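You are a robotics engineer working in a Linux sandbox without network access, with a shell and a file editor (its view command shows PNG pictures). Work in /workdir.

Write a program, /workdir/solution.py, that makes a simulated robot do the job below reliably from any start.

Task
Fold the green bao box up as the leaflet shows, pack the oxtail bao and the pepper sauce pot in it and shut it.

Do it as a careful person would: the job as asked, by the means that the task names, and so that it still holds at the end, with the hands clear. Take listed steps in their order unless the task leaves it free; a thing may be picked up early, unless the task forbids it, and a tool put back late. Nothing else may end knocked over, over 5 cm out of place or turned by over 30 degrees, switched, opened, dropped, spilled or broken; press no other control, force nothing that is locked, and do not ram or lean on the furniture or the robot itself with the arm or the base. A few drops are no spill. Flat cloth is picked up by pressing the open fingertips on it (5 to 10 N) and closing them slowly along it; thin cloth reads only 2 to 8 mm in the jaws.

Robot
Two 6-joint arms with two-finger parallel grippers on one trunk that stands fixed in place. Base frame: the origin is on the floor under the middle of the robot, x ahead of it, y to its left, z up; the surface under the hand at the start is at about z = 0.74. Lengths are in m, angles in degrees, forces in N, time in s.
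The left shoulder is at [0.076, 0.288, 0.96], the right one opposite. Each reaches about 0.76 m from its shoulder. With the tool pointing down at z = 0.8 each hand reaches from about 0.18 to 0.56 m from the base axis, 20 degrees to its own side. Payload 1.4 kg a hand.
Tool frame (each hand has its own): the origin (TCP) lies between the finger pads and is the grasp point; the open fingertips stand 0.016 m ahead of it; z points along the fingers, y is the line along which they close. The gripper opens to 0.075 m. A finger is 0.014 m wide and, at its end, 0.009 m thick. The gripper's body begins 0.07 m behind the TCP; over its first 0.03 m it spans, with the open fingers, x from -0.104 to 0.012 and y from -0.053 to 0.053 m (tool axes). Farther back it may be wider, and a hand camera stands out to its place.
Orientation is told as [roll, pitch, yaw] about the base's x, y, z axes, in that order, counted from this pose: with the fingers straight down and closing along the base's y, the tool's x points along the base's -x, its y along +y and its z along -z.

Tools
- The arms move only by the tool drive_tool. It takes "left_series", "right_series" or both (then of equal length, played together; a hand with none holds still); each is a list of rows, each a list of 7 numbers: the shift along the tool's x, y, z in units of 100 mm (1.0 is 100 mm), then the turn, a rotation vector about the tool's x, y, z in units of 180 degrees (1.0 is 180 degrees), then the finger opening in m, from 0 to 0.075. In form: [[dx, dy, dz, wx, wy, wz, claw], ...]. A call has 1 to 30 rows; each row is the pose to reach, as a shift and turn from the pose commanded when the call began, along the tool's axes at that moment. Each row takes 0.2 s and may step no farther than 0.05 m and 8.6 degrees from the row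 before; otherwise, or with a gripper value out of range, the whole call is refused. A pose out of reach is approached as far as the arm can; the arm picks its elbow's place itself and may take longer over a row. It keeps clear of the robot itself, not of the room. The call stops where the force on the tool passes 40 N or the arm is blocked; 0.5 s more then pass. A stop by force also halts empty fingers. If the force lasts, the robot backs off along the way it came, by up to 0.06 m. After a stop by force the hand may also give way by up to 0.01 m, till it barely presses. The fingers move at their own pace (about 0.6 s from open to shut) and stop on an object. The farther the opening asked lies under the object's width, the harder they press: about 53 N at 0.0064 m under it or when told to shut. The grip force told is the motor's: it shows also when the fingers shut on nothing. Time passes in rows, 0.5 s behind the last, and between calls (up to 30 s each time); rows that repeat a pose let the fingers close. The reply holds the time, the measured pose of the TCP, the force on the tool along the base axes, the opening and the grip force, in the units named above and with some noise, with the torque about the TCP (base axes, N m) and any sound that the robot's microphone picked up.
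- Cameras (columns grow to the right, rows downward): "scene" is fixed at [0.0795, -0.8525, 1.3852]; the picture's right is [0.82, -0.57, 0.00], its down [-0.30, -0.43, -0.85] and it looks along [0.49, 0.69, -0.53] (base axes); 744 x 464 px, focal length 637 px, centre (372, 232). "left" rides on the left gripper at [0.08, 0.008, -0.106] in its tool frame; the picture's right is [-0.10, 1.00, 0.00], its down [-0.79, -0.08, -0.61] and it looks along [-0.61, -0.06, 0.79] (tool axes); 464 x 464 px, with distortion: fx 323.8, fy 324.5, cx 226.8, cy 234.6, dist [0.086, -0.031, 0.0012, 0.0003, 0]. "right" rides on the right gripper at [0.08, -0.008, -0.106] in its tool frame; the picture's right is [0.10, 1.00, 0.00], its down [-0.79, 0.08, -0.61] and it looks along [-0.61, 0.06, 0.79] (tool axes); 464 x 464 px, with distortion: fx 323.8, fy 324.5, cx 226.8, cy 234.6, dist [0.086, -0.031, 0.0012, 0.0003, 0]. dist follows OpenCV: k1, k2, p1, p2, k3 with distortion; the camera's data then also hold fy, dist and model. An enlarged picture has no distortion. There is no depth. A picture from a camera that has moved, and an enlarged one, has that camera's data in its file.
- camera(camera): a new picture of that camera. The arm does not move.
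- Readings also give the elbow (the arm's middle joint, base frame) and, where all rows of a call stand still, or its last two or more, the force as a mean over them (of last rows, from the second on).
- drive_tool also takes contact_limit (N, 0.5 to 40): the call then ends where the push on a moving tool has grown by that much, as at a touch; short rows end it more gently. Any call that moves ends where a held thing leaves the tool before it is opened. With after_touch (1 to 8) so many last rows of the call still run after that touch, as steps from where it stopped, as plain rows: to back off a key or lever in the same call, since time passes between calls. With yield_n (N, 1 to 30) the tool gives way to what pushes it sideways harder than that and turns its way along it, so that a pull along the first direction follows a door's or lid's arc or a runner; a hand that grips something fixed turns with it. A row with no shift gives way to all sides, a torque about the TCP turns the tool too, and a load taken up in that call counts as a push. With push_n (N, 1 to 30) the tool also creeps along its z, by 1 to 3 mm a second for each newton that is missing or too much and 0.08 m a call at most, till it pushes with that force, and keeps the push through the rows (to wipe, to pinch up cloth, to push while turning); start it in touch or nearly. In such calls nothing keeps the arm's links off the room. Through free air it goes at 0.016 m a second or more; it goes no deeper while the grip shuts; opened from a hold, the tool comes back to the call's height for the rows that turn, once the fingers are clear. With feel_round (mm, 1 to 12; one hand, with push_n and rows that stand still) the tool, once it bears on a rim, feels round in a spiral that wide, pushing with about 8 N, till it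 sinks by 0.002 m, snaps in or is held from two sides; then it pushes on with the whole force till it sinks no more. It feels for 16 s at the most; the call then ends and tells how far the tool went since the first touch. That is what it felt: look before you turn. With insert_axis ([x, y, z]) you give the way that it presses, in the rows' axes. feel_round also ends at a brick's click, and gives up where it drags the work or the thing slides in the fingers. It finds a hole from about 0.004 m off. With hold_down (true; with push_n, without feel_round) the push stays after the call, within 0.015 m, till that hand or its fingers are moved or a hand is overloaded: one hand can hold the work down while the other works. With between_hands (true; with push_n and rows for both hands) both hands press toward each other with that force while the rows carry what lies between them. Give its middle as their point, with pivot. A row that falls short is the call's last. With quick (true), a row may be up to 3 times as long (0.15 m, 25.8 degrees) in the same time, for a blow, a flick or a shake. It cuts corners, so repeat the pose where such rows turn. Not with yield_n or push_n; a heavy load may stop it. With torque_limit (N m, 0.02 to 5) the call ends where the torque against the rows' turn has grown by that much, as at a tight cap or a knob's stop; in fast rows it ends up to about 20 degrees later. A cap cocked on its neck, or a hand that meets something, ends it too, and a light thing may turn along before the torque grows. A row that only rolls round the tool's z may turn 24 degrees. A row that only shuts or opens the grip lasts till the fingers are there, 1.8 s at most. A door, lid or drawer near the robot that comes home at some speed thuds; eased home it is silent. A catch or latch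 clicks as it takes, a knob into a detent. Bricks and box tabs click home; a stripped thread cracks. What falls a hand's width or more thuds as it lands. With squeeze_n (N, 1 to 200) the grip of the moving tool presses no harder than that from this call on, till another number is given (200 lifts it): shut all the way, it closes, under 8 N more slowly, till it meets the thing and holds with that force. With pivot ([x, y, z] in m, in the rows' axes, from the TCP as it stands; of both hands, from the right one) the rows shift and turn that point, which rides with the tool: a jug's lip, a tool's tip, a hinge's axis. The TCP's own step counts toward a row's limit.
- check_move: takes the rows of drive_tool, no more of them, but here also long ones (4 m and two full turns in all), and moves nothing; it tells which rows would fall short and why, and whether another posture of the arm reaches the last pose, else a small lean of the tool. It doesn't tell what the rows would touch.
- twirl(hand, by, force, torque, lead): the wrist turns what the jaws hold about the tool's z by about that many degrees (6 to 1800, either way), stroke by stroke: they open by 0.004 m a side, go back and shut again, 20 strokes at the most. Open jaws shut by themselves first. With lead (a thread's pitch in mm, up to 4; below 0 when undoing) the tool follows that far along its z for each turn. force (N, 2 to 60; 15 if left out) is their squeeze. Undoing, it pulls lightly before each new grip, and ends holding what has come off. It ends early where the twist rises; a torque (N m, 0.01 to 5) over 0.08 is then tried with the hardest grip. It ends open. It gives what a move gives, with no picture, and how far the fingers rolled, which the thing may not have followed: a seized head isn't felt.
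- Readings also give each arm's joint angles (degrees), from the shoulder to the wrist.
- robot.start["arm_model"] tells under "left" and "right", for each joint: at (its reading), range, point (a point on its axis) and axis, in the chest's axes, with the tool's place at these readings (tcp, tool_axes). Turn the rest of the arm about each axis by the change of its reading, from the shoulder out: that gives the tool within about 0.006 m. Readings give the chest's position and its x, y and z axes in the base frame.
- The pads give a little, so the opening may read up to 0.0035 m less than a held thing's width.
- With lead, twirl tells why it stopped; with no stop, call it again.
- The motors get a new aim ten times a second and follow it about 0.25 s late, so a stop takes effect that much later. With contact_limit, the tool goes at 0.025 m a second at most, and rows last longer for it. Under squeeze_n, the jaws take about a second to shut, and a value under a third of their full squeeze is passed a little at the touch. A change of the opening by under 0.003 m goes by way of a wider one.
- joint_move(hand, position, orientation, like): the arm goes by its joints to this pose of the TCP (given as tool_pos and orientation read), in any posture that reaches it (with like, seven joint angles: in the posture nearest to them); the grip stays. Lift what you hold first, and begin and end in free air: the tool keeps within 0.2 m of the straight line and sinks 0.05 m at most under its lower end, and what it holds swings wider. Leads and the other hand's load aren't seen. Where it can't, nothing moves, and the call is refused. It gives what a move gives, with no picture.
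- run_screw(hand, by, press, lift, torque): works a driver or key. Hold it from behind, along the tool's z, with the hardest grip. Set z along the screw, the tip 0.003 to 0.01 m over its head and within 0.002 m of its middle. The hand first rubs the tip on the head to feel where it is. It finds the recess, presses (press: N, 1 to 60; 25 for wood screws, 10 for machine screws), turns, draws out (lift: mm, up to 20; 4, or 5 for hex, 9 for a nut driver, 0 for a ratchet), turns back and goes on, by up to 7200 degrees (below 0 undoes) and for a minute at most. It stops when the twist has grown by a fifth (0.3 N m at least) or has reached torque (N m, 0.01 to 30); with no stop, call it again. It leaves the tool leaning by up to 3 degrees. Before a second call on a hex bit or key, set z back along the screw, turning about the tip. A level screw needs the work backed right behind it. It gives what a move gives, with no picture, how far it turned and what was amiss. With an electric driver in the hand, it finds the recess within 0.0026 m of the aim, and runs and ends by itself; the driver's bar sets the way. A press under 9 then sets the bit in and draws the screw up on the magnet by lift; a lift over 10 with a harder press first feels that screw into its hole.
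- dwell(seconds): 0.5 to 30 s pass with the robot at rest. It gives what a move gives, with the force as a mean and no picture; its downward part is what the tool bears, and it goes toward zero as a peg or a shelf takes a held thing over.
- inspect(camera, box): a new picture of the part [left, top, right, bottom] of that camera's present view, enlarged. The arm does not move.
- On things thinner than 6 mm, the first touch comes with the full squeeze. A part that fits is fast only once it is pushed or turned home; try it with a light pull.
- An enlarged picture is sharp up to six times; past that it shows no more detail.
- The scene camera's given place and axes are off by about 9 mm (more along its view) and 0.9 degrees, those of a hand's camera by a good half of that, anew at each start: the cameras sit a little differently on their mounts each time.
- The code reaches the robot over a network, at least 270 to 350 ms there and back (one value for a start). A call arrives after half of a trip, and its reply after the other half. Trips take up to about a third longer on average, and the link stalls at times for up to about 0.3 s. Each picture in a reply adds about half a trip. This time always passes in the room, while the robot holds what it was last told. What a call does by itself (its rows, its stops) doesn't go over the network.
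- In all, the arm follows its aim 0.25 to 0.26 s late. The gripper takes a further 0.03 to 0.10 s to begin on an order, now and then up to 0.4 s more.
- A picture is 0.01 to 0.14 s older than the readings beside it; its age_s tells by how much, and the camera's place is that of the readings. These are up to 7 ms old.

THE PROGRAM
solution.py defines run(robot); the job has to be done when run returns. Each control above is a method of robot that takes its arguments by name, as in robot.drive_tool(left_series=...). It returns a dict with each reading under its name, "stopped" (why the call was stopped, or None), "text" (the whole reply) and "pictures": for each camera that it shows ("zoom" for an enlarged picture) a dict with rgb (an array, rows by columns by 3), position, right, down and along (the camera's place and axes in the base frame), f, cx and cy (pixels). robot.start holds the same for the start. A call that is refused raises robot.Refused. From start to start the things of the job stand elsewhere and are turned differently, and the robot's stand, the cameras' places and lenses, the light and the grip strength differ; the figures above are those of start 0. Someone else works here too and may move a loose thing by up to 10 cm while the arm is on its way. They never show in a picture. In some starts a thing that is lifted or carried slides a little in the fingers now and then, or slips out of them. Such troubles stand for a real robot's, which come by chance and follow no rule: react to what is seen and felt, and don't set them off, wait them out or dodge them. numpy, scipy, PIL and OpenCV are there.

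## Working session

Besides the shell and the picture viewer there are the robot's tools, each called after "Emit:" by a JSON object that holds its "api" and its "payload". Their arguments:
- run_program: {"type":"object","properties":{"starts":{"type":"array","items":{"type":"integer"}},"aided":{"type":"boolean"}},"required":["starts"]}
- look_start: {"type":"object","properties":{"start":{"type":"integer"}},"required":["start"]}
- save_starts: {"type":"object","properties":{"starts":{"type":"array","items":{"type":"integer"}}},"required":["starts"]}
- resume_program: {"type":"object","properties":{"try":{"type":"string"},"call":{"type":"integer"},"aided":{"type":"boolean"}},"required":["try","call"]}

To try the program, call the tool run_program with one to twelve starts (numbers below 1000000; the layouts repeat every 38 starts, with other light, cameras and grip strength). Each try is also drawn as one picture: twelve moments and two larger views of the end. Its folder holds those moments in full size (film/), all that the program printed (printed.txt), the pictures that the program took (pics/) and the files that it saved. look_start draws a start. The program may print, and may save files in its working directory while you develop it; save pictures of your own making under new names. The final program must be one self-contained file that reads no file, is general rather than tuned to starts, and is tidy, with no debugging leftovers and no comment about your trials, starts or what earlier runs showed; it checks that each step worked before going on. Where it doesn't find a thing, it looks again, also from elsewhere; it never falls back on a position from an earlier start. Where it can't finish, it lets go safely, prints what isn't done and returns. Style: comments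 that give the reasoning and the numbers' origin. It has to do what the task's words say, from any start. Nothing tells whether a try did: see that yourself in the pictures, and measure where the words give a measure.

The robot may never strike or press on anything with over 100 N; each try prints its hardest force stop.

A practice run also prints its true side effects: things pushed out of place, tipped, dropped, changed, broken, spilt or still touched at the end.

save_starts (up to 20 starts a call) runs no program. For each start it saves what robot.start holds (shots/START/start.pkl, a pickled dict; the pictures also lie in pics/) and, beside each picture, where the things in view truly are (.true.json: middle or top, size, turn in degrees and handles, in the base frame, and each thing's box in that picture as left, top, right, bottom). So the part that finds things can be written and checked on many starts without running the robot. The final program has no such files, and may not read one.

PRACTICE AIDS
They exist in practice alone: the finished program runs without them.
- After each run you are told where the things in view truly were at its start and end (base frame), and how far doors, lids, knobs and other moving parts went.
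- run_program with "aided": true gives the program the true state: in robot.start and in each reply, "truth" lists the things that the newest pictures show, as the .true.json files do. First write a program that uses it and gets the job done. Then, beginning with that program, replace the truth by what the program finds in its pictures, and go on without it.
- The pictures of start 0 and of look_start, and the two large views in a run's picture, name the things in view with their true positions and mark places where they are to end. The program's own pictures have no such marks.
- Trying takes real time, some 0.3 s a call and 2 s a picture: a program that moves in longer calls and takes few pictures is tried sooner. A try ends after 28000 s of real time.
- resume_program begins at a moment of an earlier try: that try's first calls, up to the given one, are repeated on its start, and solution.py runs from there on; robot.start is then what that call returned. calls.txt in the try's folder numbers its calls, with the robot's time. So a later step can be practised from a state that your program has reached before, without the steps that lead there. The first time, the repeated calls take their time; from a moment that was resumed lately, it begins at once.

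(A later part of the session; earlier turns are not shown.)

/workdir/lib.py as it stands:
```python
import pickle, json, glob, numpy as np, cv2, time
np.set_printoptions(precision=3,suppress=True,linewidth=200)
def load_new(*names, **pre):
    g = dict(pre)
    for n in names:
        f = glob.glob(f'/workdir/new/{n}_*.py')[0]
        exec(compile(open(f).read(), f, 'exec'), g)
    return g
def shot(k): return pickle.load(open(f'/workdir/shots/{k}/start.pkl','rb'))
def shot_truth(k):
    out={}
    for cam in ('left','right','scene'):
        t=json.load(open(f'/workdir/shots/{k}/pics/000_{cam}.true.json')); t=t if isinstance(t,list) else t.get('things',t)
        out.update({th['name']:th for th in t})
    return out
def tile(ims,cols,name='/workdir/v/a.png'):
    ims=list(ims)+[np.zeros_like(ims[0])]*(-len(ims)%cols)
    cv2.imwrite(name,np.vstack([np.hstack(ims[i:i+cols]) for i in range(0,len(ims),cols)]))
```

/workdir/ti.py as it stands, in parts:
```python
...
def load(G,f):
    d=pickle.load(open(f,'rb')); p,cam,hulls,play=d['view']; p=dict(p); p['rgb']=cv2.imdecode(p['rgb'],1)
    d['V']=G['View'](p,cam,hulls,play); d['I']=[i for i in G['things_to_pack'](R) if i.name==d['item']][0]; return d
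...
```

```bash
cd /workdir; cat ti.py; cat dev/spy.py; ls runs/083_start46 | head -60; ls runs/083_start40
```

```text
import sys,os,glob,pickle,time
from lib import *
G=load_new('a','b','c','d','e','g','k','m') if False else None
def build(v=''):
    src='\n'.join(open(f).read() for f in sorted(glob.glob('new/?_*.py')))
    for pair in filter(None,v.split(';;')):
        a,b=pair.split('=>'); assert a in src,a; src=src.replace(a,b)
    G={}; exec(src,G); return G
class R: left=right=None
def load(G,f):
    d=pickle.load(open(f,'rb')); p,cam,hulls,play=d['view']; p=dict(p); p['rgb']=cv2.imdecode(p['rgb'],1)
    d['V']=G['View'](p,cam,hulls,play); d['I']=[i for i in G['things_to_pack'](R) if i.name==d['item']][0]; return d
if __name__=='__main__':
    G=build(sys.argv[2] if sys.argv[2:] else ''); tiles=[]
    for f in sorted(glob.glob(os.environ.get('PAT','runs/0[78]*/item_*.pkl'))):
        if pickle.load(open(f,'rb'))['item']!=sys.argv[1]: continue
        d=load(G,f); T,s=G['find_item'](d['V'],d['I'],d['low'],d['high']); t=d['true']; v=d['V']
        e='' if t is None else '%5.1f %5.1f %5.1f'%(*(T[:2,3]-t[:2,3])*1000,(G['heading'](T)-G['heading'](t)+90)%180-90)
        print(len(tiles),f[5:-4].replace('start','').replace('item_',''),'%.2f'%s,e,'h=%.2f'%(v.camera[2,3]-0.74))
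        c=(t if t is not None else T)[:2,3]
        im,known=v.from_above(v.rgb,d['I'].height,c-0.075,c+0.0749,0.001); im=np.clip(im,0,255).astype(np.uint8)[...,::-1].copy(); im[~known]//=2
        a=np.linspace(0,6.28,24); P=G['apply'](T,np.c_[np.c_[np.cos(a),np.sin(a)]*d['I'].half_axes,a*0])[:,:2]
        for p in (P-c+0.075)*1000: cv2.circle(im,(int(p[1]),int(p[0])),1,(255,0,255),-1)
        cv2.putText(im,'%d %.2f'%(len(tiles),s),(2,12),0,0.45,(0,255,255),1); tiles.append(im[:150,:150])
    while len(tiles)%11: tiles.append(tiles[0]*0)
    if os.path.exists('v/a.png'): os.remove('v/a.png')
    cv2.imwrite('v/a.png',np.vstack([np.hstack(tiles[k:k+11]) for k in range(0,len(tiles),11)]))
import pickle, time, sys, os, glob
_LOG, _SUM = open('log.txt', 'w'), open('sum.txt', 'w')
_T0 = time.time()
def _fmt(a): return ' '.join(str(np.round(x, 4).tolist() if isinstance(x, np.ndarray) else round(float(x), 3) if isinstance(x, (float, np.floating)) else x) for x in a)
def L(*a): print(_fmt(a), file=_LOG, flush=True)
def S(*a): L('==', *a); print('#%d' % _SPY[0].n, _fmt(a), file=_SUM, flush=True)
_SPY = [None]; USE_TRUTH = set(); KEEP = True
def _name(n):
    n = n.replace('green bao box', '').strip(); n = {'front wall': 'front', 'back wall': 'back'}.get(n, n)
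    for a, b in ((' outer wall', ' outer'), (' inner wall', ' inner'), (' wall top', ' top'), (' lid wing', ' wing')): n = n.replace(a, b)
    return 'tuck' if 'tuck' in n else n
def _truth(r): return {_name(t['name']): t for t in r.get('truth', [])}
_REF = {'': ('centre', (0, 0)), 'front': ('pivot', (-56, 0)), 'back': ('pivot', (56, 0)), 'left outer': ('pivot', (0, 90.7)), 'right outer': ('pivot', (0, -90.7))}
def _true_box(t):
    A = np.array([p for n, (k, p) in _REF.items() if n in t]) / 1000; B = np.array([t[n][k][:2] for n, (k, p) in _REF.items() if n in t])
    if len(A) < 3: return lying(*t['']['centre'][:2], t['']['yaw'] + 90) if '' in t else None
    a, b = A - A.mean(0), B - B.mean(0); h = np.degrees(np.arctan2((a[:, 0] * b[:, 1] - a[:, 1] * b[:, 0]).sum(), (a * b).sum()))
    return lying(*(B.mean(0) - rz(h)[:2, :2] @ A.mean(0)), h)
def short(n): return ''.join(w[0] for w in n.split()) if n not in ('lid', 'tuck', 'back', 'front') else n
def angles(f, old=None): return ' '.join('%s=%.0f' % (short(n), f[n]) for n in CREASES if n in f and abs(f[n] - (old or {}).get(n, 0)) > 1.9)
def xyh(T): return '(%.0f,%.0f,%.1f)' % (T[0, 3] * 1000, T[1, 3] * 1000, heading(T))
_STD = set(['stopped', 'stops so far', 'text', 'time', 'chest position', 'chest axes', 'truth', 'pictures'] + [s + k for s in ('left', 'right') for k in ('_tool_pos', '_orientation', '_force', '_mean force', '_wrist_torque', '_grip_width', '_finger_force', '_joint angles', '_elbow', " joints allow a turn about the tool's z of")])
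def _where():
    f = sys._getframe(2); out = []
    while f:
        if f.f_code.co_name not in ('play', 'move', 'settle', 'swing', 'call', '<module>', 'run', 'attempt', 'repeat', '<lambda>', 'wrapped'): out.append('%s:%d' % (f.f_code.co_name, f.f_lineno))
        f = f.f_back
    return out[0]
class Spy:
    def __init__(self, robot):
        self.r = robot; self.start = robot.start; self.Refused = robot.Refused; self.n = 0; self.known = {}; self.when = {}; self.rig = None
        self.step = ''; self.gauge = np.eye(4); self.shown = {}; self.tb = None; self.shown_box = np.eye(4); self.time = 0; self.spots = {}; self.take(robot.start); _SPY[0] = self
    def take(self, r):
        t = _truth(r); self.known.update(t); self.when.update({n: self.n for n in t}); self.time = r.get('time', self.time)
        b = _true_box(t)
        if b is not None: self.tb = b
        for n, th in t.items():
            if n in ('oxtail bao', 'pepper sauce pot'):
                now = np.r_[th['centre'], th['tilt'] / 1000]
                if n not in self.spots or np.abs(now - self.spots[n]).max() > 0.006: L('      ', n, th['centre'], th['yaw'], th['tilt']); self.spots[n] = now
    def folds(self): return {n: t['now'] for n, t in self.known.items() if 'now' in t and n in CREASES}
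    def __getattr__(self, name):
        def call(**kw):
            r = getattr(self.r, name)(**kw); self.n += 1; self.take(r)
            extra = {k: v for k, v in r.items() if k not in _STD}
            if name == 'check_move': L('#%d' % self.n, 'check', r['text'][:150])
            if name == 'drive_tool':
                out = []
                for a in self.rig.arms:
                    if a.side + '_series' in kw:
                        a.update(r); B = self.gauge @ self.tb if self.tb is not None else self.rig.box if self.rig.box is not None else np.eye(4)
                        out += [a.side[0].upper(), np.round(apply(inv(B) @ a.pose, [0, 0, TIP]) * 1000).astype(int), 'F', np.round(B[:3, :3].T @ r[a.side + '_force']).astype(int), 'w%.1f' % (a.width * 1000)]
                f = self.folds(); out.append(angles(f, self.shown)); self.shown.update({n: v for n, v in f.items() if abs(v - self.shown.get(n, 0)) > 1.9})
                if self.tb is not None and (np.array(gap(self.tb, self.shown_box)) > (0.0015, 0.8)).any(): out.append('box' + xyh(self.tb)); self.shown_box = self.tb
                if '' in _truth(r) and self.known['']['tilt'] > 1: out.append('TILT %d' % self.known['']['tilt'])
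                L('#%d' % self.n, _where(), *out)
                if extra or r['stopped']: S('   ', _where(), r['stopped'], str(extra)[:200])
            return r
        return call
def png(name, view): cv2.imwrite('s_%03d_%s.png' % (_SPY[0].n, name), np.clip(view.rgb, 0, 255).astype(np.uint8)[..., ::-1])
_View = View.__init__
def _init(self, picture, camera, hulls=(), play=0.005): _View(self, picture, camera, hulls, play); self.raw = (picture, hulls)
View.__init__ = _init
def packed(v):
    p = dict(v.raw[0]); p['rgb'] = cv2.imencode('.png', np.ascontiguousarray(p['rgb']))[1]
    return p, v.camera, v.raw[1], v.play
_track = track
def track(views, box, seen, expected):
    spy = _SPY[0]; aided = spy.tb is not None
    d = dict(views=[packed(v) for v in views], box=box, seen=dict(seen), expected=dict(expected), step=getattr(spy, 'step', ''))
    if aided:
        fresh = {n: t for n, t in spy.known.items() if spy.when[n] > spy.n - len(views)}; tb = _true_box(fresh)
        tb = spy.gauge @ (spy.tb if tb is None else tb); tf = {**expected, **spy.folds()}
        d.update(true_box=tb, true_folds=tf, fresh=list(fresh))
    t0 = time.process_time(); got = _track(views, box, seen, expected); t0 = time.process_time() - t0; d['got'] = got
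    if KEEP: pickle.dump(d, open('see_%03d.pkl' % spy.n, 'wb'))
    if 'box' in USE_TRUTH: got = tb, tf, 1.0
    note = ''
    if aided and 'box' not in USE_TRUTH:
        e = gap(got[0], tb); bad = ' '.join('%s:%.0f' % (short(n), tf[n]) for n in CREASES if n in fresh and abs(tf[n] - got[1][n]) > 3.5)
        note = '| err %.1f %.1f' % (e[0] * 1000, e[1]) + (' TRUE ' + bad if bad else '')
    S('  see', xyh(got[0]), angles(got[1], seen), 'q%.0f' % (got[2] * 100), note, *(['%.0fs' % t0] if t0 > 6 else []))
    return got
_find_item = find_item
def find_item(view, item, low, high):
    spy = _SPY[0]; got = _find_item(view, item, low, high); name = 'oxtail bao' if item.name == 'bao' else 'pepper sauce pot'; true = None
    if spy.when.get(name) == spy.n: t = spy.known[name]; true = spy.gauge @ pose(rz(t['yaw']), t['centre'][:2] + [TABLE])
    if KEEP: pickle.dump(dict(view=packed(view), item=item.name, low=low, high=high, true=true, z=spy.known.get(name, {}).get('centre')), open('item_%03d.pkl' % spy.n, 'wb'))
    (S if true is None or got[1] < item.sure + 0.05 or gap(true, got[0])[0] > 0.009 else L)('  item', item.name, xyh(got[0]), got[1], 'true', xyh(true) if true is not None else None)
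    if 'items' in USE_TRUTH: return (true, 1.0) if true is not None else (got[0], 0.0)
    return got
_survey = survey
def survey(rig, earlier=()):
    r = _survey(rig, earlier); spy = _SPY[0]
    if spy.tb is not None: spy.gauge = rig.box @ inv(spy.tb)
    S('survey', len(r[-1][1]), xyh(rig.box), 'true', xyh(spy.tb) if spy.tb is not None else '', 'scene fix', np.round(gap(rig.scene_fix @ rig.box, rig.box), 3))
    return r
_find_blank = find_blank
def find_blank(view, turns):
    r = _find_blank(view, turns); (S if r[1] < 0.8 else L)('   find_blank', xyh(r[0]), r[1]); return r
_ls = least_squares
def least_squares(f, x0, **kw):
    r = _ls(f, x0, **kw)
    if len(x0) > 50:
        e = r.fun[len(x0):]; L('   calib n', len(e), 'rms', np.sqrt(np.mean(e ** 2)), 'max', np.abs(e).max(), 'prior', np.abs(r.fun[:len(x0)]).max(), 'nfev', r.nfev)
        if len(e) > 100 and kw['loss'] == 'cauchy': S('   calib med', np.median(np.abs(e)) * 1.48, 'over 6:', int((np.abs(e) > 6).sum()), 'max', np.abs(e).max(), 'prior', np.abs(r.fun[:len(x0)]).max())
    return r
_fit_camera = fit_camera
def fit_camera(view, box):
    c = view.camera; n = _fit_camera(view, box); L('   fit_camera', n, np.round(gap(c, view.camera), 3)); return n
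def checkpoint(rig):
    spy = _SPY[0]
    pickle.dump(dict(arms=[a.__dict__ for a in rig.arms], rig={k: getattr(rig, k) for k in ('scene_fix', 'scene_play', 'box', 'place', 'folds', 'seen', 'locked')}, n=spy.n, time=spy.time, gauge=spy.gauge, known=spy.known, stage=spy.stage, items=[i.place for i in spy.items]), open('state_%03d.pkl' % spy.n, 'wb'))
_attempt = attempt
def attempt(rig, step, *arguments):
    spy = _SPY[0]; checkpoint(rig); spy.step = step.__name__ + ' ' + ' '.join(a.side for a in arguments if hasattr(a, 'side')); S(spy.step, 't=%.0f real=%.0f' % (spy.time, time.time() - _T0))
    _attempt(rig, step, *arguments)
_retreat = retreat
def retreat(rig, tries=3):
    S('  RETREAT', repr(sys.exc_info()[1])[:120]); _retreat(rig, tries)
_repeat = repeat; MAX_TRIES = 9
def repeat(rig, what, done, step, *arguments, tries=4): _repeat(rig, what, done, step, *arguments, tries=min(tries, MAX_TRIES))
def begin(robot):
    spy = Spy(robot)
    if robot.start.get('time', 0) > 0:
        folder = '/workdir/runs/' + open('/workdir/dev/resume.txt').read().split()[0]
        d = min((pickle.load(open(f, 'rb')) for f in glob.glob(folder + '/state_*.pkl')), key=lambda d: abs(d['time'] - robot.start['time']))
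        spy.start = pickle.load(open(folder + '/start.pkl', 'rb')); rig = Rig(spy); spy.n = d['n']; spy.gauge = d['gauge']; spy.known = {**d['known'], **spy.known}; spy.when = dict.fromkeys(spy.known, 0)
        rig.__dict__.update(d['rig']); spy.items = things_to_pack(rig); spy.stage = d['stage']
        for i, p in zip(spy.items, d['items']): i.place = p
        for a, own in zip(rig.arms, d['arms']):
            a.__dict__.update(own); old = a.read; a.update(robot.start)
            if gap(old, a.read)[0] > 0.004: a.command = a.read @ inv(old) @ a.command; a.lost = True
        spy.rig = rig; S('resumed', d['n'], d['time'], robot.start['time']); see(rig)
    else:
        spy.rig = rig = Rig(spy); spy.items = things_to_pack(rig); spy.stage = 0
    pickle.dump({k: v for k, v in spy.start.items()}, open('start.pkl', 'wb'))
    return spy, rig
LAST_STAGE = 99
def run(robot):
    spy, rig = begin(robot)
    try:
        for spy.stage in range(spy.stage, min(len(STAGES), LAST_STAGE + 1)):
            checkpoint(rig); S('STAGE', STAGES[spy.stage][0]); STAGES[spy.stage][1](rig, spy.items)
        S('DONE', 't=%.0f real=%.0f cpu=%.0f' % (spy.time, time.time() - _T0, time.process_time()))
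    except (Failure, robot.Refused) as e:
        S('FAILED', repr(e), 't=%.0f real=%.0f' % (spy.time, time.time() - _T0))
        try: retreat(rig)
        except Failure as e: S('retreat failed', e)
    except Exception:
        import traceback; S('CRASH', ' | '.join('%s:%d' % (f.name, f.lineno) for f in traceback.extract_tb(sys.exc_info()[2])), repr(sys.exc_info()[1]))
calls.txt
film
film.png
item_043.pkl
item_046.pkl
item_049.pkl
item_052.pkl
item_055.pkl
item_064.pkl
item_066.pkl
item_069.pkl
item_072.pkl
item_081.pkl
item_427.pkl
item_430.pkl
item_437.pkl
item_439.pkl
item_441.pkl
item_444.pkl
item_451.pkl
item_454.pkl
item_457.pkl
item_464.pkl
item_466.pkl
item_468.pkl
item_471.pkl
item_478.pkl
item_481.pkl
item_484.pkl
item_491.pkl
item_493.pkl
item_495.pkl
item_498.pkl
item_505.pkl
log.txt
pics
printed.txt
see_085.pkl
see_094.pkl
see_102.pkl
see_111.pkl
see_121.pkl
see_129.pkl
see_175.pkl
see_189.pkl
see_210.pkl
see_223.pkl
see_231.pkl
see_246.pkl
see_257.pkl
see_263.pkl
see_274.pkl
see_282.pkl
see_288.pkl
see_294.pkl
see_305.pkl
see_313.pkl
see_319.pkl
see_325.pkl
see_336.pkl
calls.txt
film
film.png
item_037.pkl
item_044.pkl
item_047.pkl
item_056.pkl
item_058.pkl
item_069.pkl
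item_093.pkl
item_095.pkl
item_097.pkl
item_099.pkl
item_118.pkl
item_121.pkl
item_140.pkl
item_144.pkl
item_146.pkl
item_148.pkl
item_150.pkl
item_169.pkl
item_172.pkl
item_191.pkl
item_195.pkl
item_197.pkl
item_199.pkl
item_201.pkl
item_220.pkl
log.txt
pics
printed.txt
solution.py
start.pkl
state_000.pkl
sum.txt
```

```bash
cd /workdir; cat > tv.py <<'E'
import sys,pickle,cv2,numpy as np,os
ims=[]
for a in sys.argv[1:]:
    d=pickle.load(open('runs/'+a+'.pkl','rb')); im=cv2.imdecode(d['view'][0]['rgb'],1)[...,::-1].copy()
    im=cv2.resize(im,None,fx=400/im.shape[0],fy=400/im.shape[0],interpolation=cv2.INTER_AREA); cv2.putText(im,a[-14:],(2,14),0,0.5,(0,255,255),1); ims.append(im)
rows=[];cur=[]
for im in ims:
    if sum(i.shape[1] for i in cur)+im.shape[1]>1650: rows.append(cur);cur=[]
    cur.append(im)
rows.append(cur); W=max(sum(i.shape[1] for i in r) for r in rows)
out=np.vstack([np.hstack(r+[np.zeros((400,W-sum(i.shape[1] for i in r),3),np.uint8)]) for r in rows])
if os.path.exists('v/a.png'): os.remove('v/a.png')
cv2.imwrite('v/a.png',out)
E
python3 tv.py 083_start46/item_{046,055,064,430,439,441,444,427} 083_start40/item_{099,118,121,140}; grep -n "item\|bao" runs/083_start46/log.txt | head -30
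```

```text
1:       oxtail bao [0.485, 0.289, 0.761] -54.0 0
58:  item bao (489,285,124.0) 0.677 true (491,284,-55.3)
61:==   item bao (476,302,104.0) 0.651 true (491,284,-55.3)
64:==   item bao (476,317,80.0) 0.596 true (491,284,-55.3)
67:==   item bao (482,288,124.0) 0.495 true (491,284,-55.3)
70:==   item bao (477,302,120.0) 0.66 true (491,284,-55.3)
73:       oxtail bao [0.484, 0.29, 0.778] -54.0 1
75:       oxtail bao [0.408, 0.486, 0.779] -58.0 0
77:       oxtail bao [0.407, 0.485, 0.761] -58.0 0
82:==   item bao (406,485,116.0) 0.702 true (418,482,-59.3)
84:  item sauce pot (411,-322,0.0) 0.973 true (408,-323,-166.3)
87:  item sauce pot (414,-328,0.0) 0.975 true (408,-323,-166.3)
90:  item sauce pot (412,-330,0.0) 0.965 true (408,-323,-166.3)
102:==   item sauce pot (372,-412,0.0) 0.972 true (363,-402,-166.3)
415:== STAGE pack the bao and the pot
427:  item bao (412,482,116.0) 0.713 true (408,477,-58.4)
429:       oxtail bao [0.391, 0.436, 0.761] -59.0 0
431:       oxtail bao [0.38, 0.4, 0.761] -60.0 0
432:==   item bao (384,431,112.0) 0.452 true (380,392,-60.4)
433:==   RETREAT Stopped('the item is no longer there')
438:==   item bao (427,-85,176.0) 0.306 true (380,392,-60.4)
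440:==   item bao (265,300,88.0) 0.43 true (380,392,-60.4)
442:==   item bao (265,305,88.0) 0.557 true (380,392,-60.4)
445:==   item bao (208,327,64.0) 0.405 true (380,392,-60.4)
446:==   RETREAT Stopped('the item is no longer there')
451:==   item bao (441,-96,132.0) 0.329 true (380,392,-60.4)
454:==   item bao (265,303,92.0) 0.58 true (380,392,-60.4)
457:==   item bao (201,327,60.0) 0.404 true (380,392,-60.4)
458:==   RETREAT Stopped('the item is no longer there')
463:==   item bao (432,-105,176.0) 0.321 true (380,392,-60.4)
```

View /workdir/v/a.png

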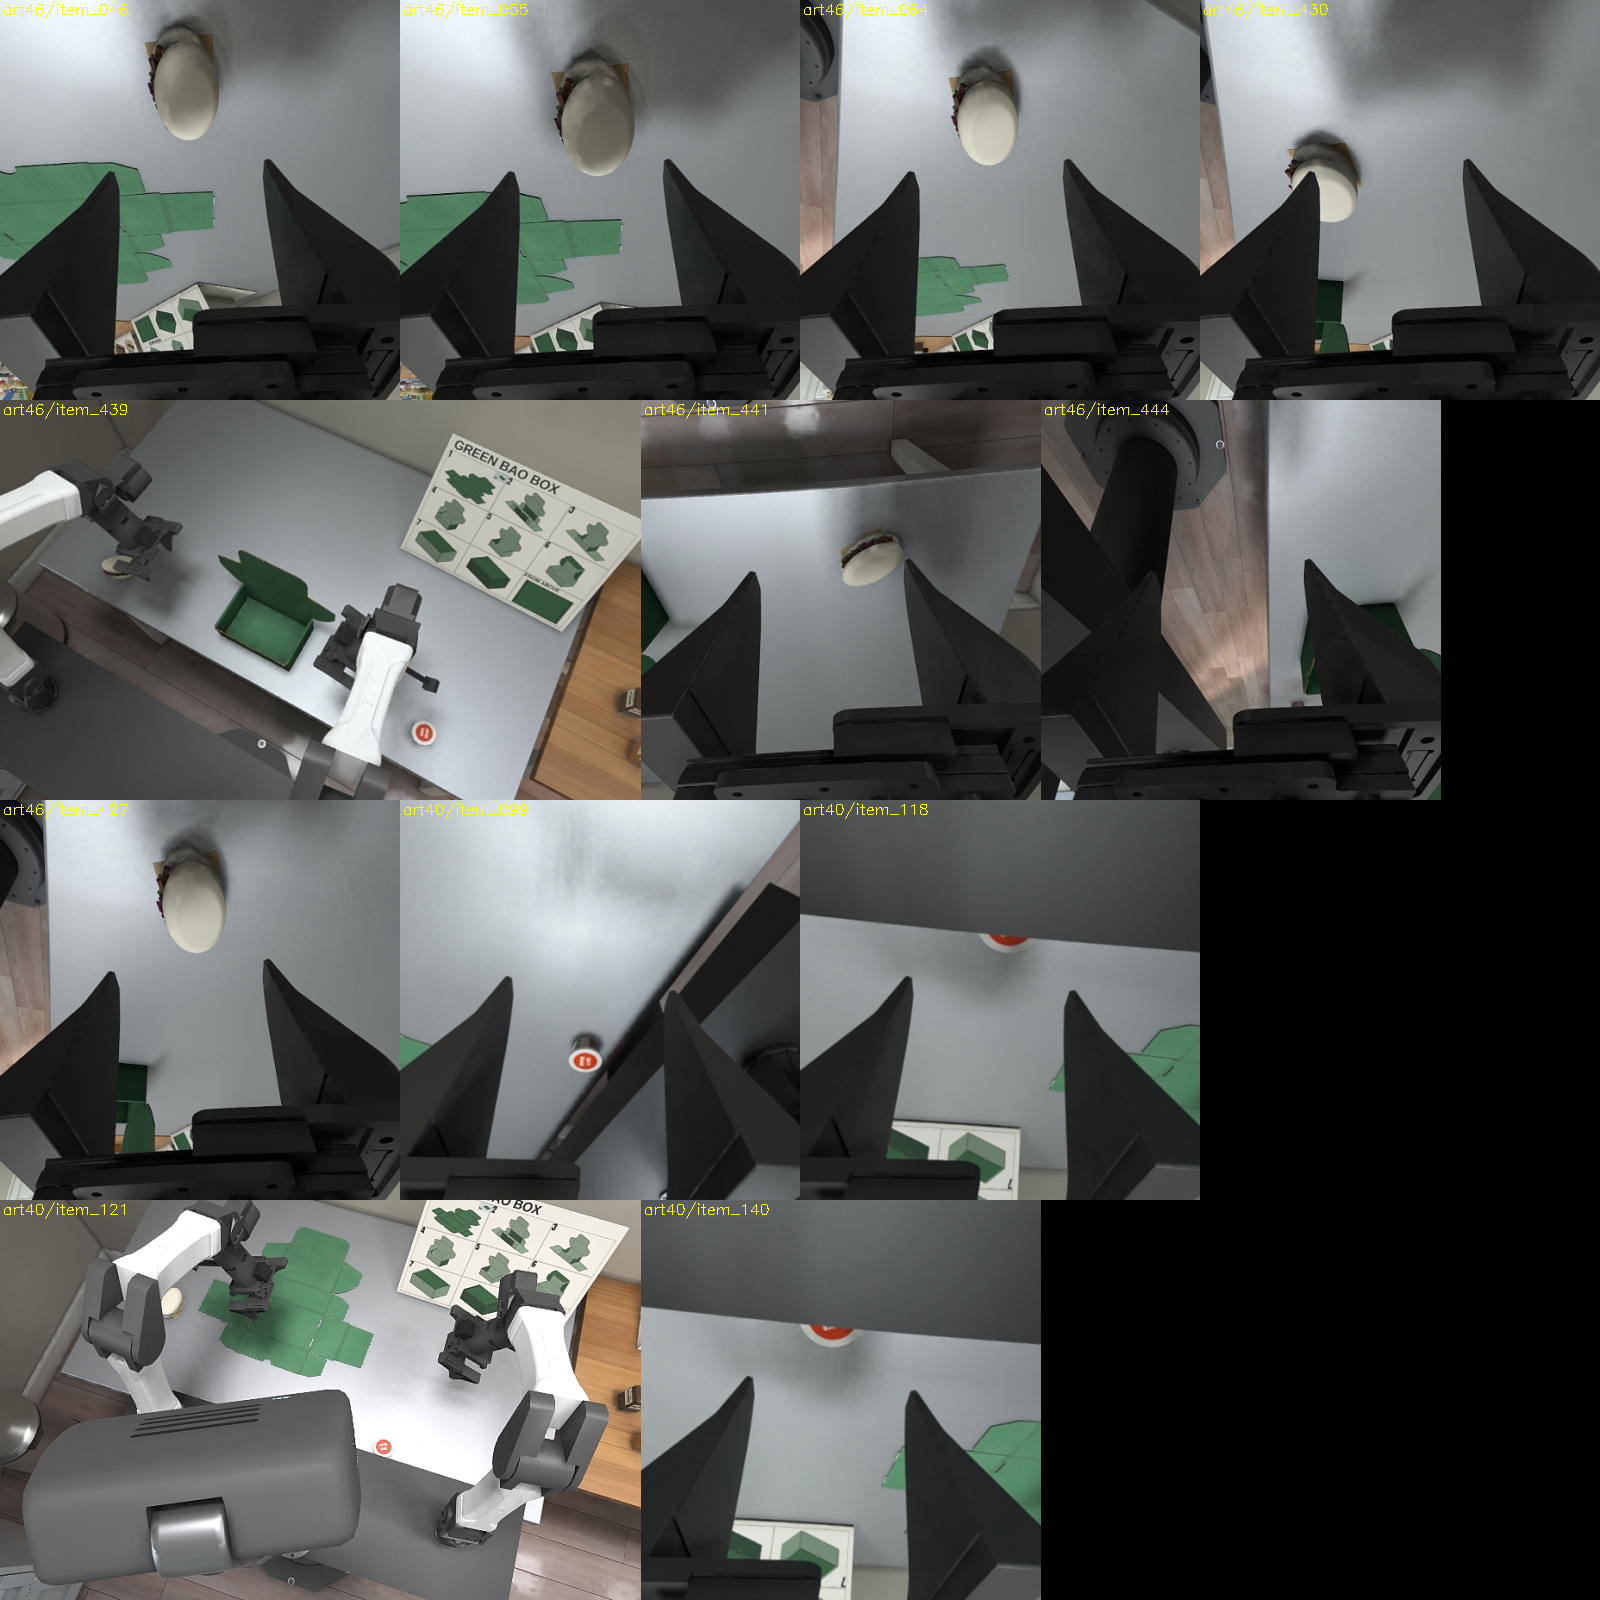

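```bash
cd /workdir; sed -n 66,135p runs/083_start40/log.txt | cut -c1-260; PAT='runs/08*/item_*.pkl' python3 ti.py bao > /tmp/ti.txt; awk '{printf "%s | ", $0; if (NR%3==0) print ""}' /tmp/ti.txt | cut -c1-200
```

```text
       oxtail bao [0.405, 0.501, 0.778] 177.0 0
#51 park:1637 L [-65, 300, 26] F [-4, -3, -1] w52.6 
       oxtail bao [0.404, 0.5, 0.761] 177.0 0
#52 put_down:1624 L [-65, 297, 9] F [-1, 1, 1] w52.7 
#53 put_down:1625 L [-65, 297, 8] F [0, 0, 0] w75.1 
#54 put_down:1626 L [-64, 297, 109] F [0, 0, -2] w75.1 
#55 park:1639 L [-91, 296, 109] F [4, 2, 0] w75.1 
  item bao (398,498,0.0) 0.653 true (398,497,177.8)
#57 home:659 L [-58, 18, 171] F [-1, 1, 0] w75.1 
  item sauce pot (204,-134,0.0) 0.945 true (206,-136,-66.2)
#59 check right hand would fall short: row 1, 2, 3 (row 1: the arm would meet the robot's body; short by 0.25 m and 20.0 degrees; another posture of the arm rea
#60 check right hand would fall short: row 1, 2, 3 (row 1: the arm would meet the robot's body; short by 0.205 m and 32.0 degrees; another posture of the arm re
#61 check right hand would fall short: row 1, 2, 3 (row 1: the arm would meet the robot's body; short by 0.123 m and 29.0 degrees; another posture of the arm re
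#62 check right hand would fall short: row 1, 2, 3 (row 1: the arm would meet the robot's body; short by 0.284 m and 12.0 degrees; another posture of the arm re
#63 check right hand would fall short: row 1, 2, 3 (row 1: the arm would meet the robot's body; short by 0.25 m and 20.0 degrees; another posture of the arm rea
#64 check right hand would fall short: row 1, 2, 3 (row 1: the arm would meet the robot's body; short by 0.205 m and 32.0 degrees; another posture of the arm re
#65 check right hand would fall short: row 1, 2, 3 (row 1: the arm would meet the robot's body; short by 0.205 m and 32.0 degrees; another posture of the arm re
#66 check right hand would fall short: row 1, 2, 3 (row 1: the arm would meet the robot's body; short by 0.123 m and 29.0 degrees; another posture of the arm re
#67 check every row is in reach
#68 pick_up:1606 R [-227, -370, 119] F [1, 0, 1] w74.6 
  item sauce pot (199,-138,0.0) 0.966 true (206,-136,-66.2)
#70 check right hand would fall short: row 1, 2, 3, 4 (row 1: the arm would meet the robot's body; short by 0.03 m and 60.0 degrees; another posture of the arm 
#71 check right hand would fall short: row 1, 2, 3, 4 (row 1: the arm would meet the robot's body; short by 0.018 m and 32.0 degrees; another posture of the arm
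#72 check right hand would fall short: row 1, 2, 3, 4 (row 1: the arm would meet the robot's body; short by 0.003 m and 4.0 degrees; another posture of the arm 
#73 check right hand would fall short: row 1, 2, 3, 4 (row 1: the arm would meet the robot's body; short by 0.039 m and 85.0 degrees; another posture of the arm
#74 check right hand would fall short: row 1, 2, 3 (row 1: the arm would meet the robot's body; short by 0.03 m and 60.0 degrees; another posture of the arm rea
#75 check right hand would fall short: row 1, 2, 3, 4 (row 1: the arm would meet the robot's body; short by 0.018 m and 32.0 degrees; another posture of the arm
#76 check right hand would fall short: row 1, 2, 3, 4 (row 1: the arm would meet the robot's body; short by 0.018 m and 32.0 degrees; another posture of the arm
#77 check right hand would fall short: row 1, 2, 3, 4 (row 1: the arm would meet the robot's body; short by 0.003 m and 4.0 degrees; another posture of the arm 
#78 check right hand would fall short: row 2, 3, 4 (row 2: the arm would meet the robot's body; short by 0.113 m and 0.0 degrees; another posture of the arm rea
#79 check right hand would fall short: row 1, 2, 3, 4 (row 1: the arm would meet the robot's body; short by 0.039 m and 85.0 degrees; another posture of the arm
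#80 check right hand would fall short: row 1, 2, 3, 4 (row 1: the arm would meet the robot's body; short by 0.03 m and 60.0 degrees; another posture of the arm 
#81 check right hand would fall short: row 1, 2, 3, 4 (row 1: the arm would meet the robot's body; short by 0.003 m and 4.0 degrees; another posture of the arm 
#82 check right hand would fall short: row 2, 3, 4 (row 2: the arm would meet the robot's body; short by 0.113 m and 0.0 degrees; another posture of the arm rea
#83 check right hand would fall short: row 1, 2, 3 (row 1: the arm would meet the robot's body; short by 0.039 m and 85.0 degrees; another posture of the arm re
#84 check right hand would fall short: row 2, 3, 4 (row 2: the arm would meet the robot's body; short by 0.113 m and 0.0 degrees; another posture of the arm rea
#85 check right hand would fall short: row 1, 2, 3, 4 (row 1: the arm would meet the robot's body; short by 0.056 m and 73.0 degrees; another posture of the arm
#86 check every row is in reach
#87 pick_up:1606 R [-229, -370, 118] F [0, 1, -1] w74.6 
==     pick_up:1606 None {'right hand out of reach, approached as far as the arm can': "row 1 (row 1: the arm would meet the robot's body; short by 0.003 m and 6.0 degrees)"}
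#88 pick_up:1606 R [-229, -370, 118] F [-1, 0, 1] w74.6 
==     pick_up:1606 None {'right hand out of reach, approached as far as the arm can': "row 1 (row 1: the arm would meet the robot's body; short by 0.004 m and 7.0 degrees)"}
==   RETREAT Stopped('a pose was out of reach')
#89 retreat:671 R [-214, -368, 147] F [-2, 0, 0] w74.6 
==     retreat:671 None {'right hand out of reach, approached as far as the arm can': 'row 10 (row 10: joint 6 at its end (1 is at the shoulder); short by 0.007 m and 10.0 degrees)'}
#90 home:659 R [-98, -208, 149] F [-2, -1, 0] w74.6 
#91 home:659 R [-37, -418, 168] F [1, 0, 1] w74.6 
#92 look_for:1566 R [-131, -565, 206] F [0, 0, -1] w74.6 
==   item sauce pot (580,-316,0.0) 0.348 true (206,-136,-66.2)
#94 look_for:1566 R [-132, -506, 205] F [1, 1, 1] w74.6 
==   item sauce pot (586,-306,0.0) 0.351 true (206,-136,-66.2)
#96 look_for:1566 R [-142, -369, 204] F [-1, 0, 0] w74.6 
==   item sauce pot (592,-174,0.0) 0.33 true (206,-136,-66.2)
#98 look_for:1566 R [-130, -564, 204] F [1, 0, 0] w74.6 
==   item sauce pot (199,-144,0.0) 0.963 true (206,-136,-66.2)
#100 check right hand would fall short: row 2, 3 (row 2: the arm would meet the robot's body; short by 0.018 m and 0.0 degrees; another posture of the arm reache
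#101 check right hand would fall short: row 1, 2, 3 (row 1: the arm would meet the robot's body; short by 0.057 m and 18.0 degrees; another posture of the arm re
#102 check right hand would fall short: row 1, 2, 3 (row 1: the arm would meet the robot's body; short by 0.004 m and 1.0 degrees; another posture of the arm rea
#103 check right hand would fall short: row 2, 3 (row 2: the arm would meet the robot's body; short by 0.113 m and 0.0 degrees; another posture of the arm reache
#104 check right hand would fall short: row 2, 3 (row 2: the arm would meet the robot's body; short by 0.018 m and 0.0 degrees; another posture of the arm reache
#105 check right hand would fall short: row 1, 2, 3 (row 1: the arm would meet the robot's body; short by 0.057 m and 18.0 degrees; another posture of the arm re
#106 check right hand would fall short: row 1, 2, 3 (row 1: the arm would meet the robot's body; short by 0.057 m and 18.0 degrees; another posture of the arm re
#107 check right hand would fall short: row 1, 2, 3 (row 1: the arm would meet the robot's body; short by 0.004 m and 1.0 degrees; another posture of the arm rea
#108 check right hand would fall short: row 2, 3 (row 2: the arm would meet the robot's body; short by 0.09 m and 0.0 degrees; another posture of the arm reaches
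#109 check right hand would fall short: row 2, 3 (row 2: the arm would meet the robot's body; short by 0.113 m and 0.0 degrees; another posture of the arm reache
#110 check right hand would fall short: row 2, 3 (row 2: the arm would meet the robot's body; short by 0.018 m and 0.0 degrees; another posture of the arm reache
#111 check right hand would fall short: row 1, 2, 3 (row 1: the arm would meet the robot's body; short by 0.004 m and 1.0 degrees; another posture of the arm rea
#112 check right hand would fall short: row 2, 3 (row 2: the arm would meet the robot's body; short by 0.09 m and 0.0 degrees; another posture of the arm reaches
#113 check right hand would fall short: row 2, 3 (row 2: the arm would meet the robot's body; short by 0.113 m and 0.0 degrees; another posture of the arm reache
#114 check right hand would fall short: row 2, 3 (row 2: the arm would meet the robot's body; short by 0.09 m and 0.0 degrees; another posture of the arm reaches
0 080_14/043 0.61  -2.3   0.6   0.4 h=1.09 | 1 080_14/046 0.50  -6.0   1.5   8.4 h=0.22 | 2 080_14/049 0.57  -6.0   4.5  12.4 h=0.16 | 
3 080_14/057 0.60  -8.5   3.1   4.4 h=0.20 | 4 080_16/039 0.64   1.8  -1.3   0.9 h=0.76 | 5 080_16/042 0.69   1.5   1.5  -7.1 h=0.22 | 
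6 080_16/045 0.70   1.5   1.5  -7.1 h=0.17 | 7 080_16/053 0.73   4.0   2.7  -4.1 h=0.20 | 8 080_3/041 0.67   0.6  -1.0  -1.4 h=1.08 | 
9 080_3/044 0.50  -6.0   1.5  -5.4 h=0.22 | 10 080_3/047 0.59  -4.5   0.0  -5.4 h=0.16 | 11 080_3/055 0.57  -6.8  -1.9   8.6 h=0.20 | 
12 080_3/431 0.50  -2.3   5.1  -4.0 h=0.22 | 13 080_3/434 0.66  -1.5   3.0  -4.0 h=0.16 | 14 080_3/443 0.29  19.4 -180.4  88.0 h=0.25 | 
15 080_3/448 0.62   1.9  -0.5   4.0 h=1.07 | 16 080_3/451 0.55   1.5   0.0   8.0 h=0.22 | 17 080_3/454 0.56   3.0   6.0  12.0 h=0.16 | 
18 080_3/464 0.76   8.6  -4.8  -4.0 h=0.25 | 19 080_5/043 0.60   1.3  -1.3   2.7 h=1.12 | 20 080_5/046 0.46   1.5   0.0  -5.3 h=0.17 | 
21 080_5/049 0.57   1.5   0.0 -13.3 h=0.11 | 22 080_5/057 0.61   2.2  -0.5  -8.3 h=0.15 | 23 081_1/045 0.58  -6.0  -1.1  -5.8 h=1.39 | 
24 081_1/048 0.63   3.0   1.9   6.2 h=0.22 | 25 081_1/051 0.68   3.0   3.4   6.2 h=0.18 | 26 081_1/060 0.62  -0.7  -1.2   6.2 h=0.21 | 
27 081_4/043 0.67  -1.6  -1.0   1.9 h=1.09 | 28 081_4/046 0.61  -4.6   0.5  -2.1 h=0.21 | 29 081_4/049 0.63  -9.1  17.0 -18.1 h=0.17 | 
30 081_4/052 0.61  -6.1   3.5  -6.1 h=0.17 | 31 081_4/055 0.63  -3.1   0.5  -6.1 h=0.17 | 32 081_4/064 0.69  -6.9   4.0  -2.1 h=0.21 | 
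33 081_4/407 0.67  -3.8   2.0  -2.2 h=0.21 | 34 081_4/410 0.63  -2.3   0.5  -2.2 h=0.17 | 35 081_4/420 0.73   1.0  -4.0  -4.2 h=0.26 | 
36 081_6/045 0.64  -0.0  -0.6   0.2 h=1.10 | 37 081_6/048 0.58   3.0   5.4  -3.8 h=0.21 | 38 081_6/051 0.59   3.0   3.9  -3.8 h=0.17 | 
39 081_6/060 0.58   2.2   3.7  -3.8 h=0.20 | 40 081_6/404 0.63   4.0   6.2  -3.9 h=0.21 | 41 081_6/407 0.56   2.5   4.7  -3.9 h=0.17 | 
42 081_6/417 0.67   1.7  -5.7  -5.9 h=0.26 | 43 081_9/043 0.59  -4.0   0.9  -1.8 h=1.11 | 44 081_9/046 0.56  -4.0   0.9  -5.8 h=0.21 | 
45 081_9/049 0.54  -4.0  -0.6  -5.8 h=0.17 | 46 081_9/058 0.61  -4.1   1.4  -4.8 h=0.19 | 47 081_9/448 0.61  -0.8   9.2  -4.4 h=0.21 | 
48 081_9/451 0.58  -0.8   6.2  -4.4 h=0.17 | 49 081_9/461 0.68   2.1  -3.4  -6.4 h=0.25 | 50 082_10/043 0.68  -1.0  -1.1   0.7 h=1.08 | 
51 082_10/046 0.59  -4.0  -1.1  -7.3 h=0.22 | 52 082_10/049 0.62  -4.0   0.4  -7.3 h=0.17 | 53 082_10/058 0.64  -6.2   0.4  -7.3 h=0.20 | 
54 082_10/382 0.67  -4.2   0.5  -7.5 h=0.21 | 55 082_10/385 0.63  -2.7  -1.0  -7.5 h=0.18 | 56 082_10/395 0.77   2.8  -3.8  -6.5 h=0.26 | 
57 082_15/043 0.67   2.0  -2.6  -1.5 h=1.06 | 58 082_15/046 0.62   0.5  -1.1  10.5 h=0.21 | 59 082_15/049 0.61   2.0  -1.1  10.5 h=0.17 | 
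60 082_15/058 0.61   4.5  -0.3   7.5 h=0.19 | 61 082_15/377 0.64   3.5  -0.9   7.6 h=0.21 | 62 082_15/380 0.61   5.0   0.6   7.6 h=0.17 | 
63 082_15/390 0.70  -0.4  -4.1   1.6 h=0.25 | 64 082_18/043 0.61   2.9  -1.4  -0.8 h=1.08 | 65 082_18/046 0.63   8.9   0.1  -4.8 h=0.21 | 
66 082_18/049 0.61   8.9   0.1  -0.8 h=0.17 | 67 082_18/058 0.63   6.5   4.5   1.2 h=0.20 | 68 082_18/388 0.63   3.6   1.4  -6.6 h=0.20 | 
69 082_18/391 0.62   3.6   1.4   1.4 h=0.17 | 70 082_18/401 0.65   1.9  -5.4  -8.6 h=0.25 | 71 082_19/043 0.52   1.7  -2.0   0.2 h=1.10 | 
72 082_19/046 0.65  -4.3  -2.0   4.2 h=0.21 | 73 082_19/049 0.65  -2.8  -0.5   8.2 h=0.18 | 74 082_19/058 0.64  -3.3  -0.6   0.2 h=0.21 | 
75 082_19/442 0.61  -5.7  -0.8   5.2 h=0.22 | 76 082_19/445 0.63  -5.7  -0.8   1.2 h=0.18 | 77 082_19/455 0.69  -1.3  -4.0   3.2 h=0.27 | 
78 083_38/043 0.54  -3.3   0.7  -2.8 h=1.13 | 79 083_38/046 0.71  -3.3   2.2  -2.8 h=0.22 | 80 083_38/049 0.72  -3.3   3.7  -6.8 h=0.17 | 
81 083_38/058 0.68  -5.1   3.1  -9.8 h=0.20 | 82 083_38/378 0.69   1.3   2.7  -6.1 h=0.22 | 83 083_38/381 0.55   4.4  -3.1  10.9 h=0.17 | 
84 083_38/384 0.64   1.4   2.9  -5.1 h=0.18 | 85 083_38/394 0.74   1.6  -4.5  -6.1 h=0.26 | 86 083_40/037 0.55   3.0  -2.1   2.2 h=1.04 | 
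87 083_40/044 0.66   0.0   0.9   2.2 h=0.23 | 88 083_40/047 0.67   0.0   0.9   6.2 h=0.17 | 89 083_40/056 0.65   0.1   1.1   2.2 h=0.20 | 
90 083_41/041 0.63  -0.1  -1.0   2.0 h=1.12 | 91 083_41/044 0.58 -10.6  -4.0  10.0 h=0.20 | 92 083_41/047 0.53 -10.6  -5.5  10.0 h=0.16 | 
93 083_41/056 0.64  -6.1  -0.5  -2.0 h=0.19 | 94 083_41/436 0.68  -7.9   1.6  -1.8 h=0.21 | 95 083_41/439 0.66  -6.4   0.1  -5.8 h=0.16 | 
96 083_41/449 0.71   5.6  -3.0  -4.8 h=0.25 | 97 083_43/043 0.62   0.4  -1.4   2.2 h=1.43 | 98 083_43/046 0.59   3.4   1.6  -1.8 h=0.20 | 
99 083_43/049 0.56   1.9   1.6  -1.8 h=0.17 | 100 083_43/058 0.66  -3.4   4.0  -2.8 h=0.20 | 101 083_43/376 0.71  -5.3   3.1  -5.9 h=0.20 | 
102 083_43/379 0.65  -3.8   1.6  -5.9 h=0.16 | 103 083_43/389 0.69   2.0  -3.5  -2.9 h=0.25 | 104 083_45/037 0.65   1.3  -1.5   1.4 h=1.06 | 
105 083_45/040 0.62  -0.2   0.0   5.4 h=0.21 | 106 083_45/043 0.63  -0.2   1.5   5.4 h=0.17 | 107 083_45/052 0.59  -1.6   1.6   5.4 h=0.20 | 
108 083_45/378 0.63  -5.3   2.0   2.0 h=0.21 | 109 083_45/381 0.59  -3.8   0.5   6.0 h=0.17 | 110 083_45/391 0.75  -0.3  -5.1   3.0 h=0.25 | 
111 083_46/043 0.68  -2.0   0.7  -0.7 h=1.06 | 112 083_46/046 0.65 -15.5  17.2 -20.7 h=0.21 | 113 083_46/049 0.60 -15.5  32.2 -44.7 h=0.17 | 
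114 083_46/052 0.50  -9.5   3.7  -0.7 h=0.17 | 115 083_46/055 0.66 -14.0  17.2  -4.7 h=0.17 | 116 083_46/064 0.70 -11.5   3.0  -4.7 h=0.21 | 
117 083_46/427 0.71   4.4   5.2  -5.6 h=0.21 | 118 083_46/430 0.45   3.5  39.0  -7.6 h=0.17 | 119 083_46/437 0.31  47.4 -477.4  56.4 h=0.26 | 
120 083_46/439 0.43 -114.5 -92.0 -31.6 h=1.06 | 121 083_46/441 0.56 -114.5 -87.5 -31.6 h=0.33 | 122 083_46/444 0.40 -171.5 -65.0 -55.6 h=0.21 | 
123 083_46/451 0.33  60.9 -488.0  12.4 h=0.26 | 124 083_46/454 0.58 -114.5 -89.0 -27.6 h=0.33 | 125 083_46/457 0.40 -179.0 -65.0 -59.6 h=0.21 | 
126 083_46/464 0.32  51.9 -497.1  56.4 h=0.26 | 127 083_46/466 0.43 -114.5 -93.5 -31.6 h=1.06 | 128 083_46/468 0.58 -114.5 -89.0 -27.6 h=0.33 | 
129 083_46/471 0.40 -180.5 -66.5 -59.6 h=0.21 | 130 083_46/478 0.33  50.5 -498.6  60.4 h=0.26 | 131 083_46/481 0.58 -114.5 -86.0 -27.6 h=0.33 | 
132 083_46/484 0.42 -179.0 -62.0 -55.6 h=0.21 | 133 083_46/491 0.34  65.4 -489.6   8.4 h=0.26 | 134 083_46/493 0.45 -114.5 -101.0 -31.6 h=1.06 | 
135 083_46/495 0.58 -114.5 -87.5 -27.6 h=0.33 | 136 083_46/498 0.42 -179.0 -65.0 -51.6 h=0.22 | 137 083_46/505 0.33  57.9 -498.6  44.4 h=0.26 | 
138 083_49/041 0.68  -0.9  -1.0  -5.9 h=0.92 | 139 083_49/044 0.63   2.1   5.0  -9.9 h=0.18 | 140 083_49/047 0.58  -0.9   2.0  -5.9 h=0.14 | 
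141 083_49/056 0.72  -4.6   4.8  -8.9 h=0.17 | 142 083_49/373 0.72  -7.6   3.7  -8.3 h=0.20 | 143 083_49/376 0.66  -6.1   2.2  -8.3 h=0.17 | 
144 083_49/386 0.77   1.2  -2.7  -2.3 h=0.26 | 145 083_50/045 0.65  -0.3  -3.8   2.2 h=1.12 | 146 083_50/048 0.67  -0.3  -0.8   6.2 h=0.21 | 
147 083_50/051 0.69  -0.3   0.7   6.2 h=0.17 | 148 083_50/060 0.70  -3.4   0.3   1.2 h=0.20 | 149 083_50/391 0.68   2.9   0.9   1.2 h=0.21 | 
150 083_50/394 0.68   2.9   0.9   1.2 h=0.17 | 151 083_50/404 0.73  -2.6  -3.3   3.2 h=0.26 | 
```

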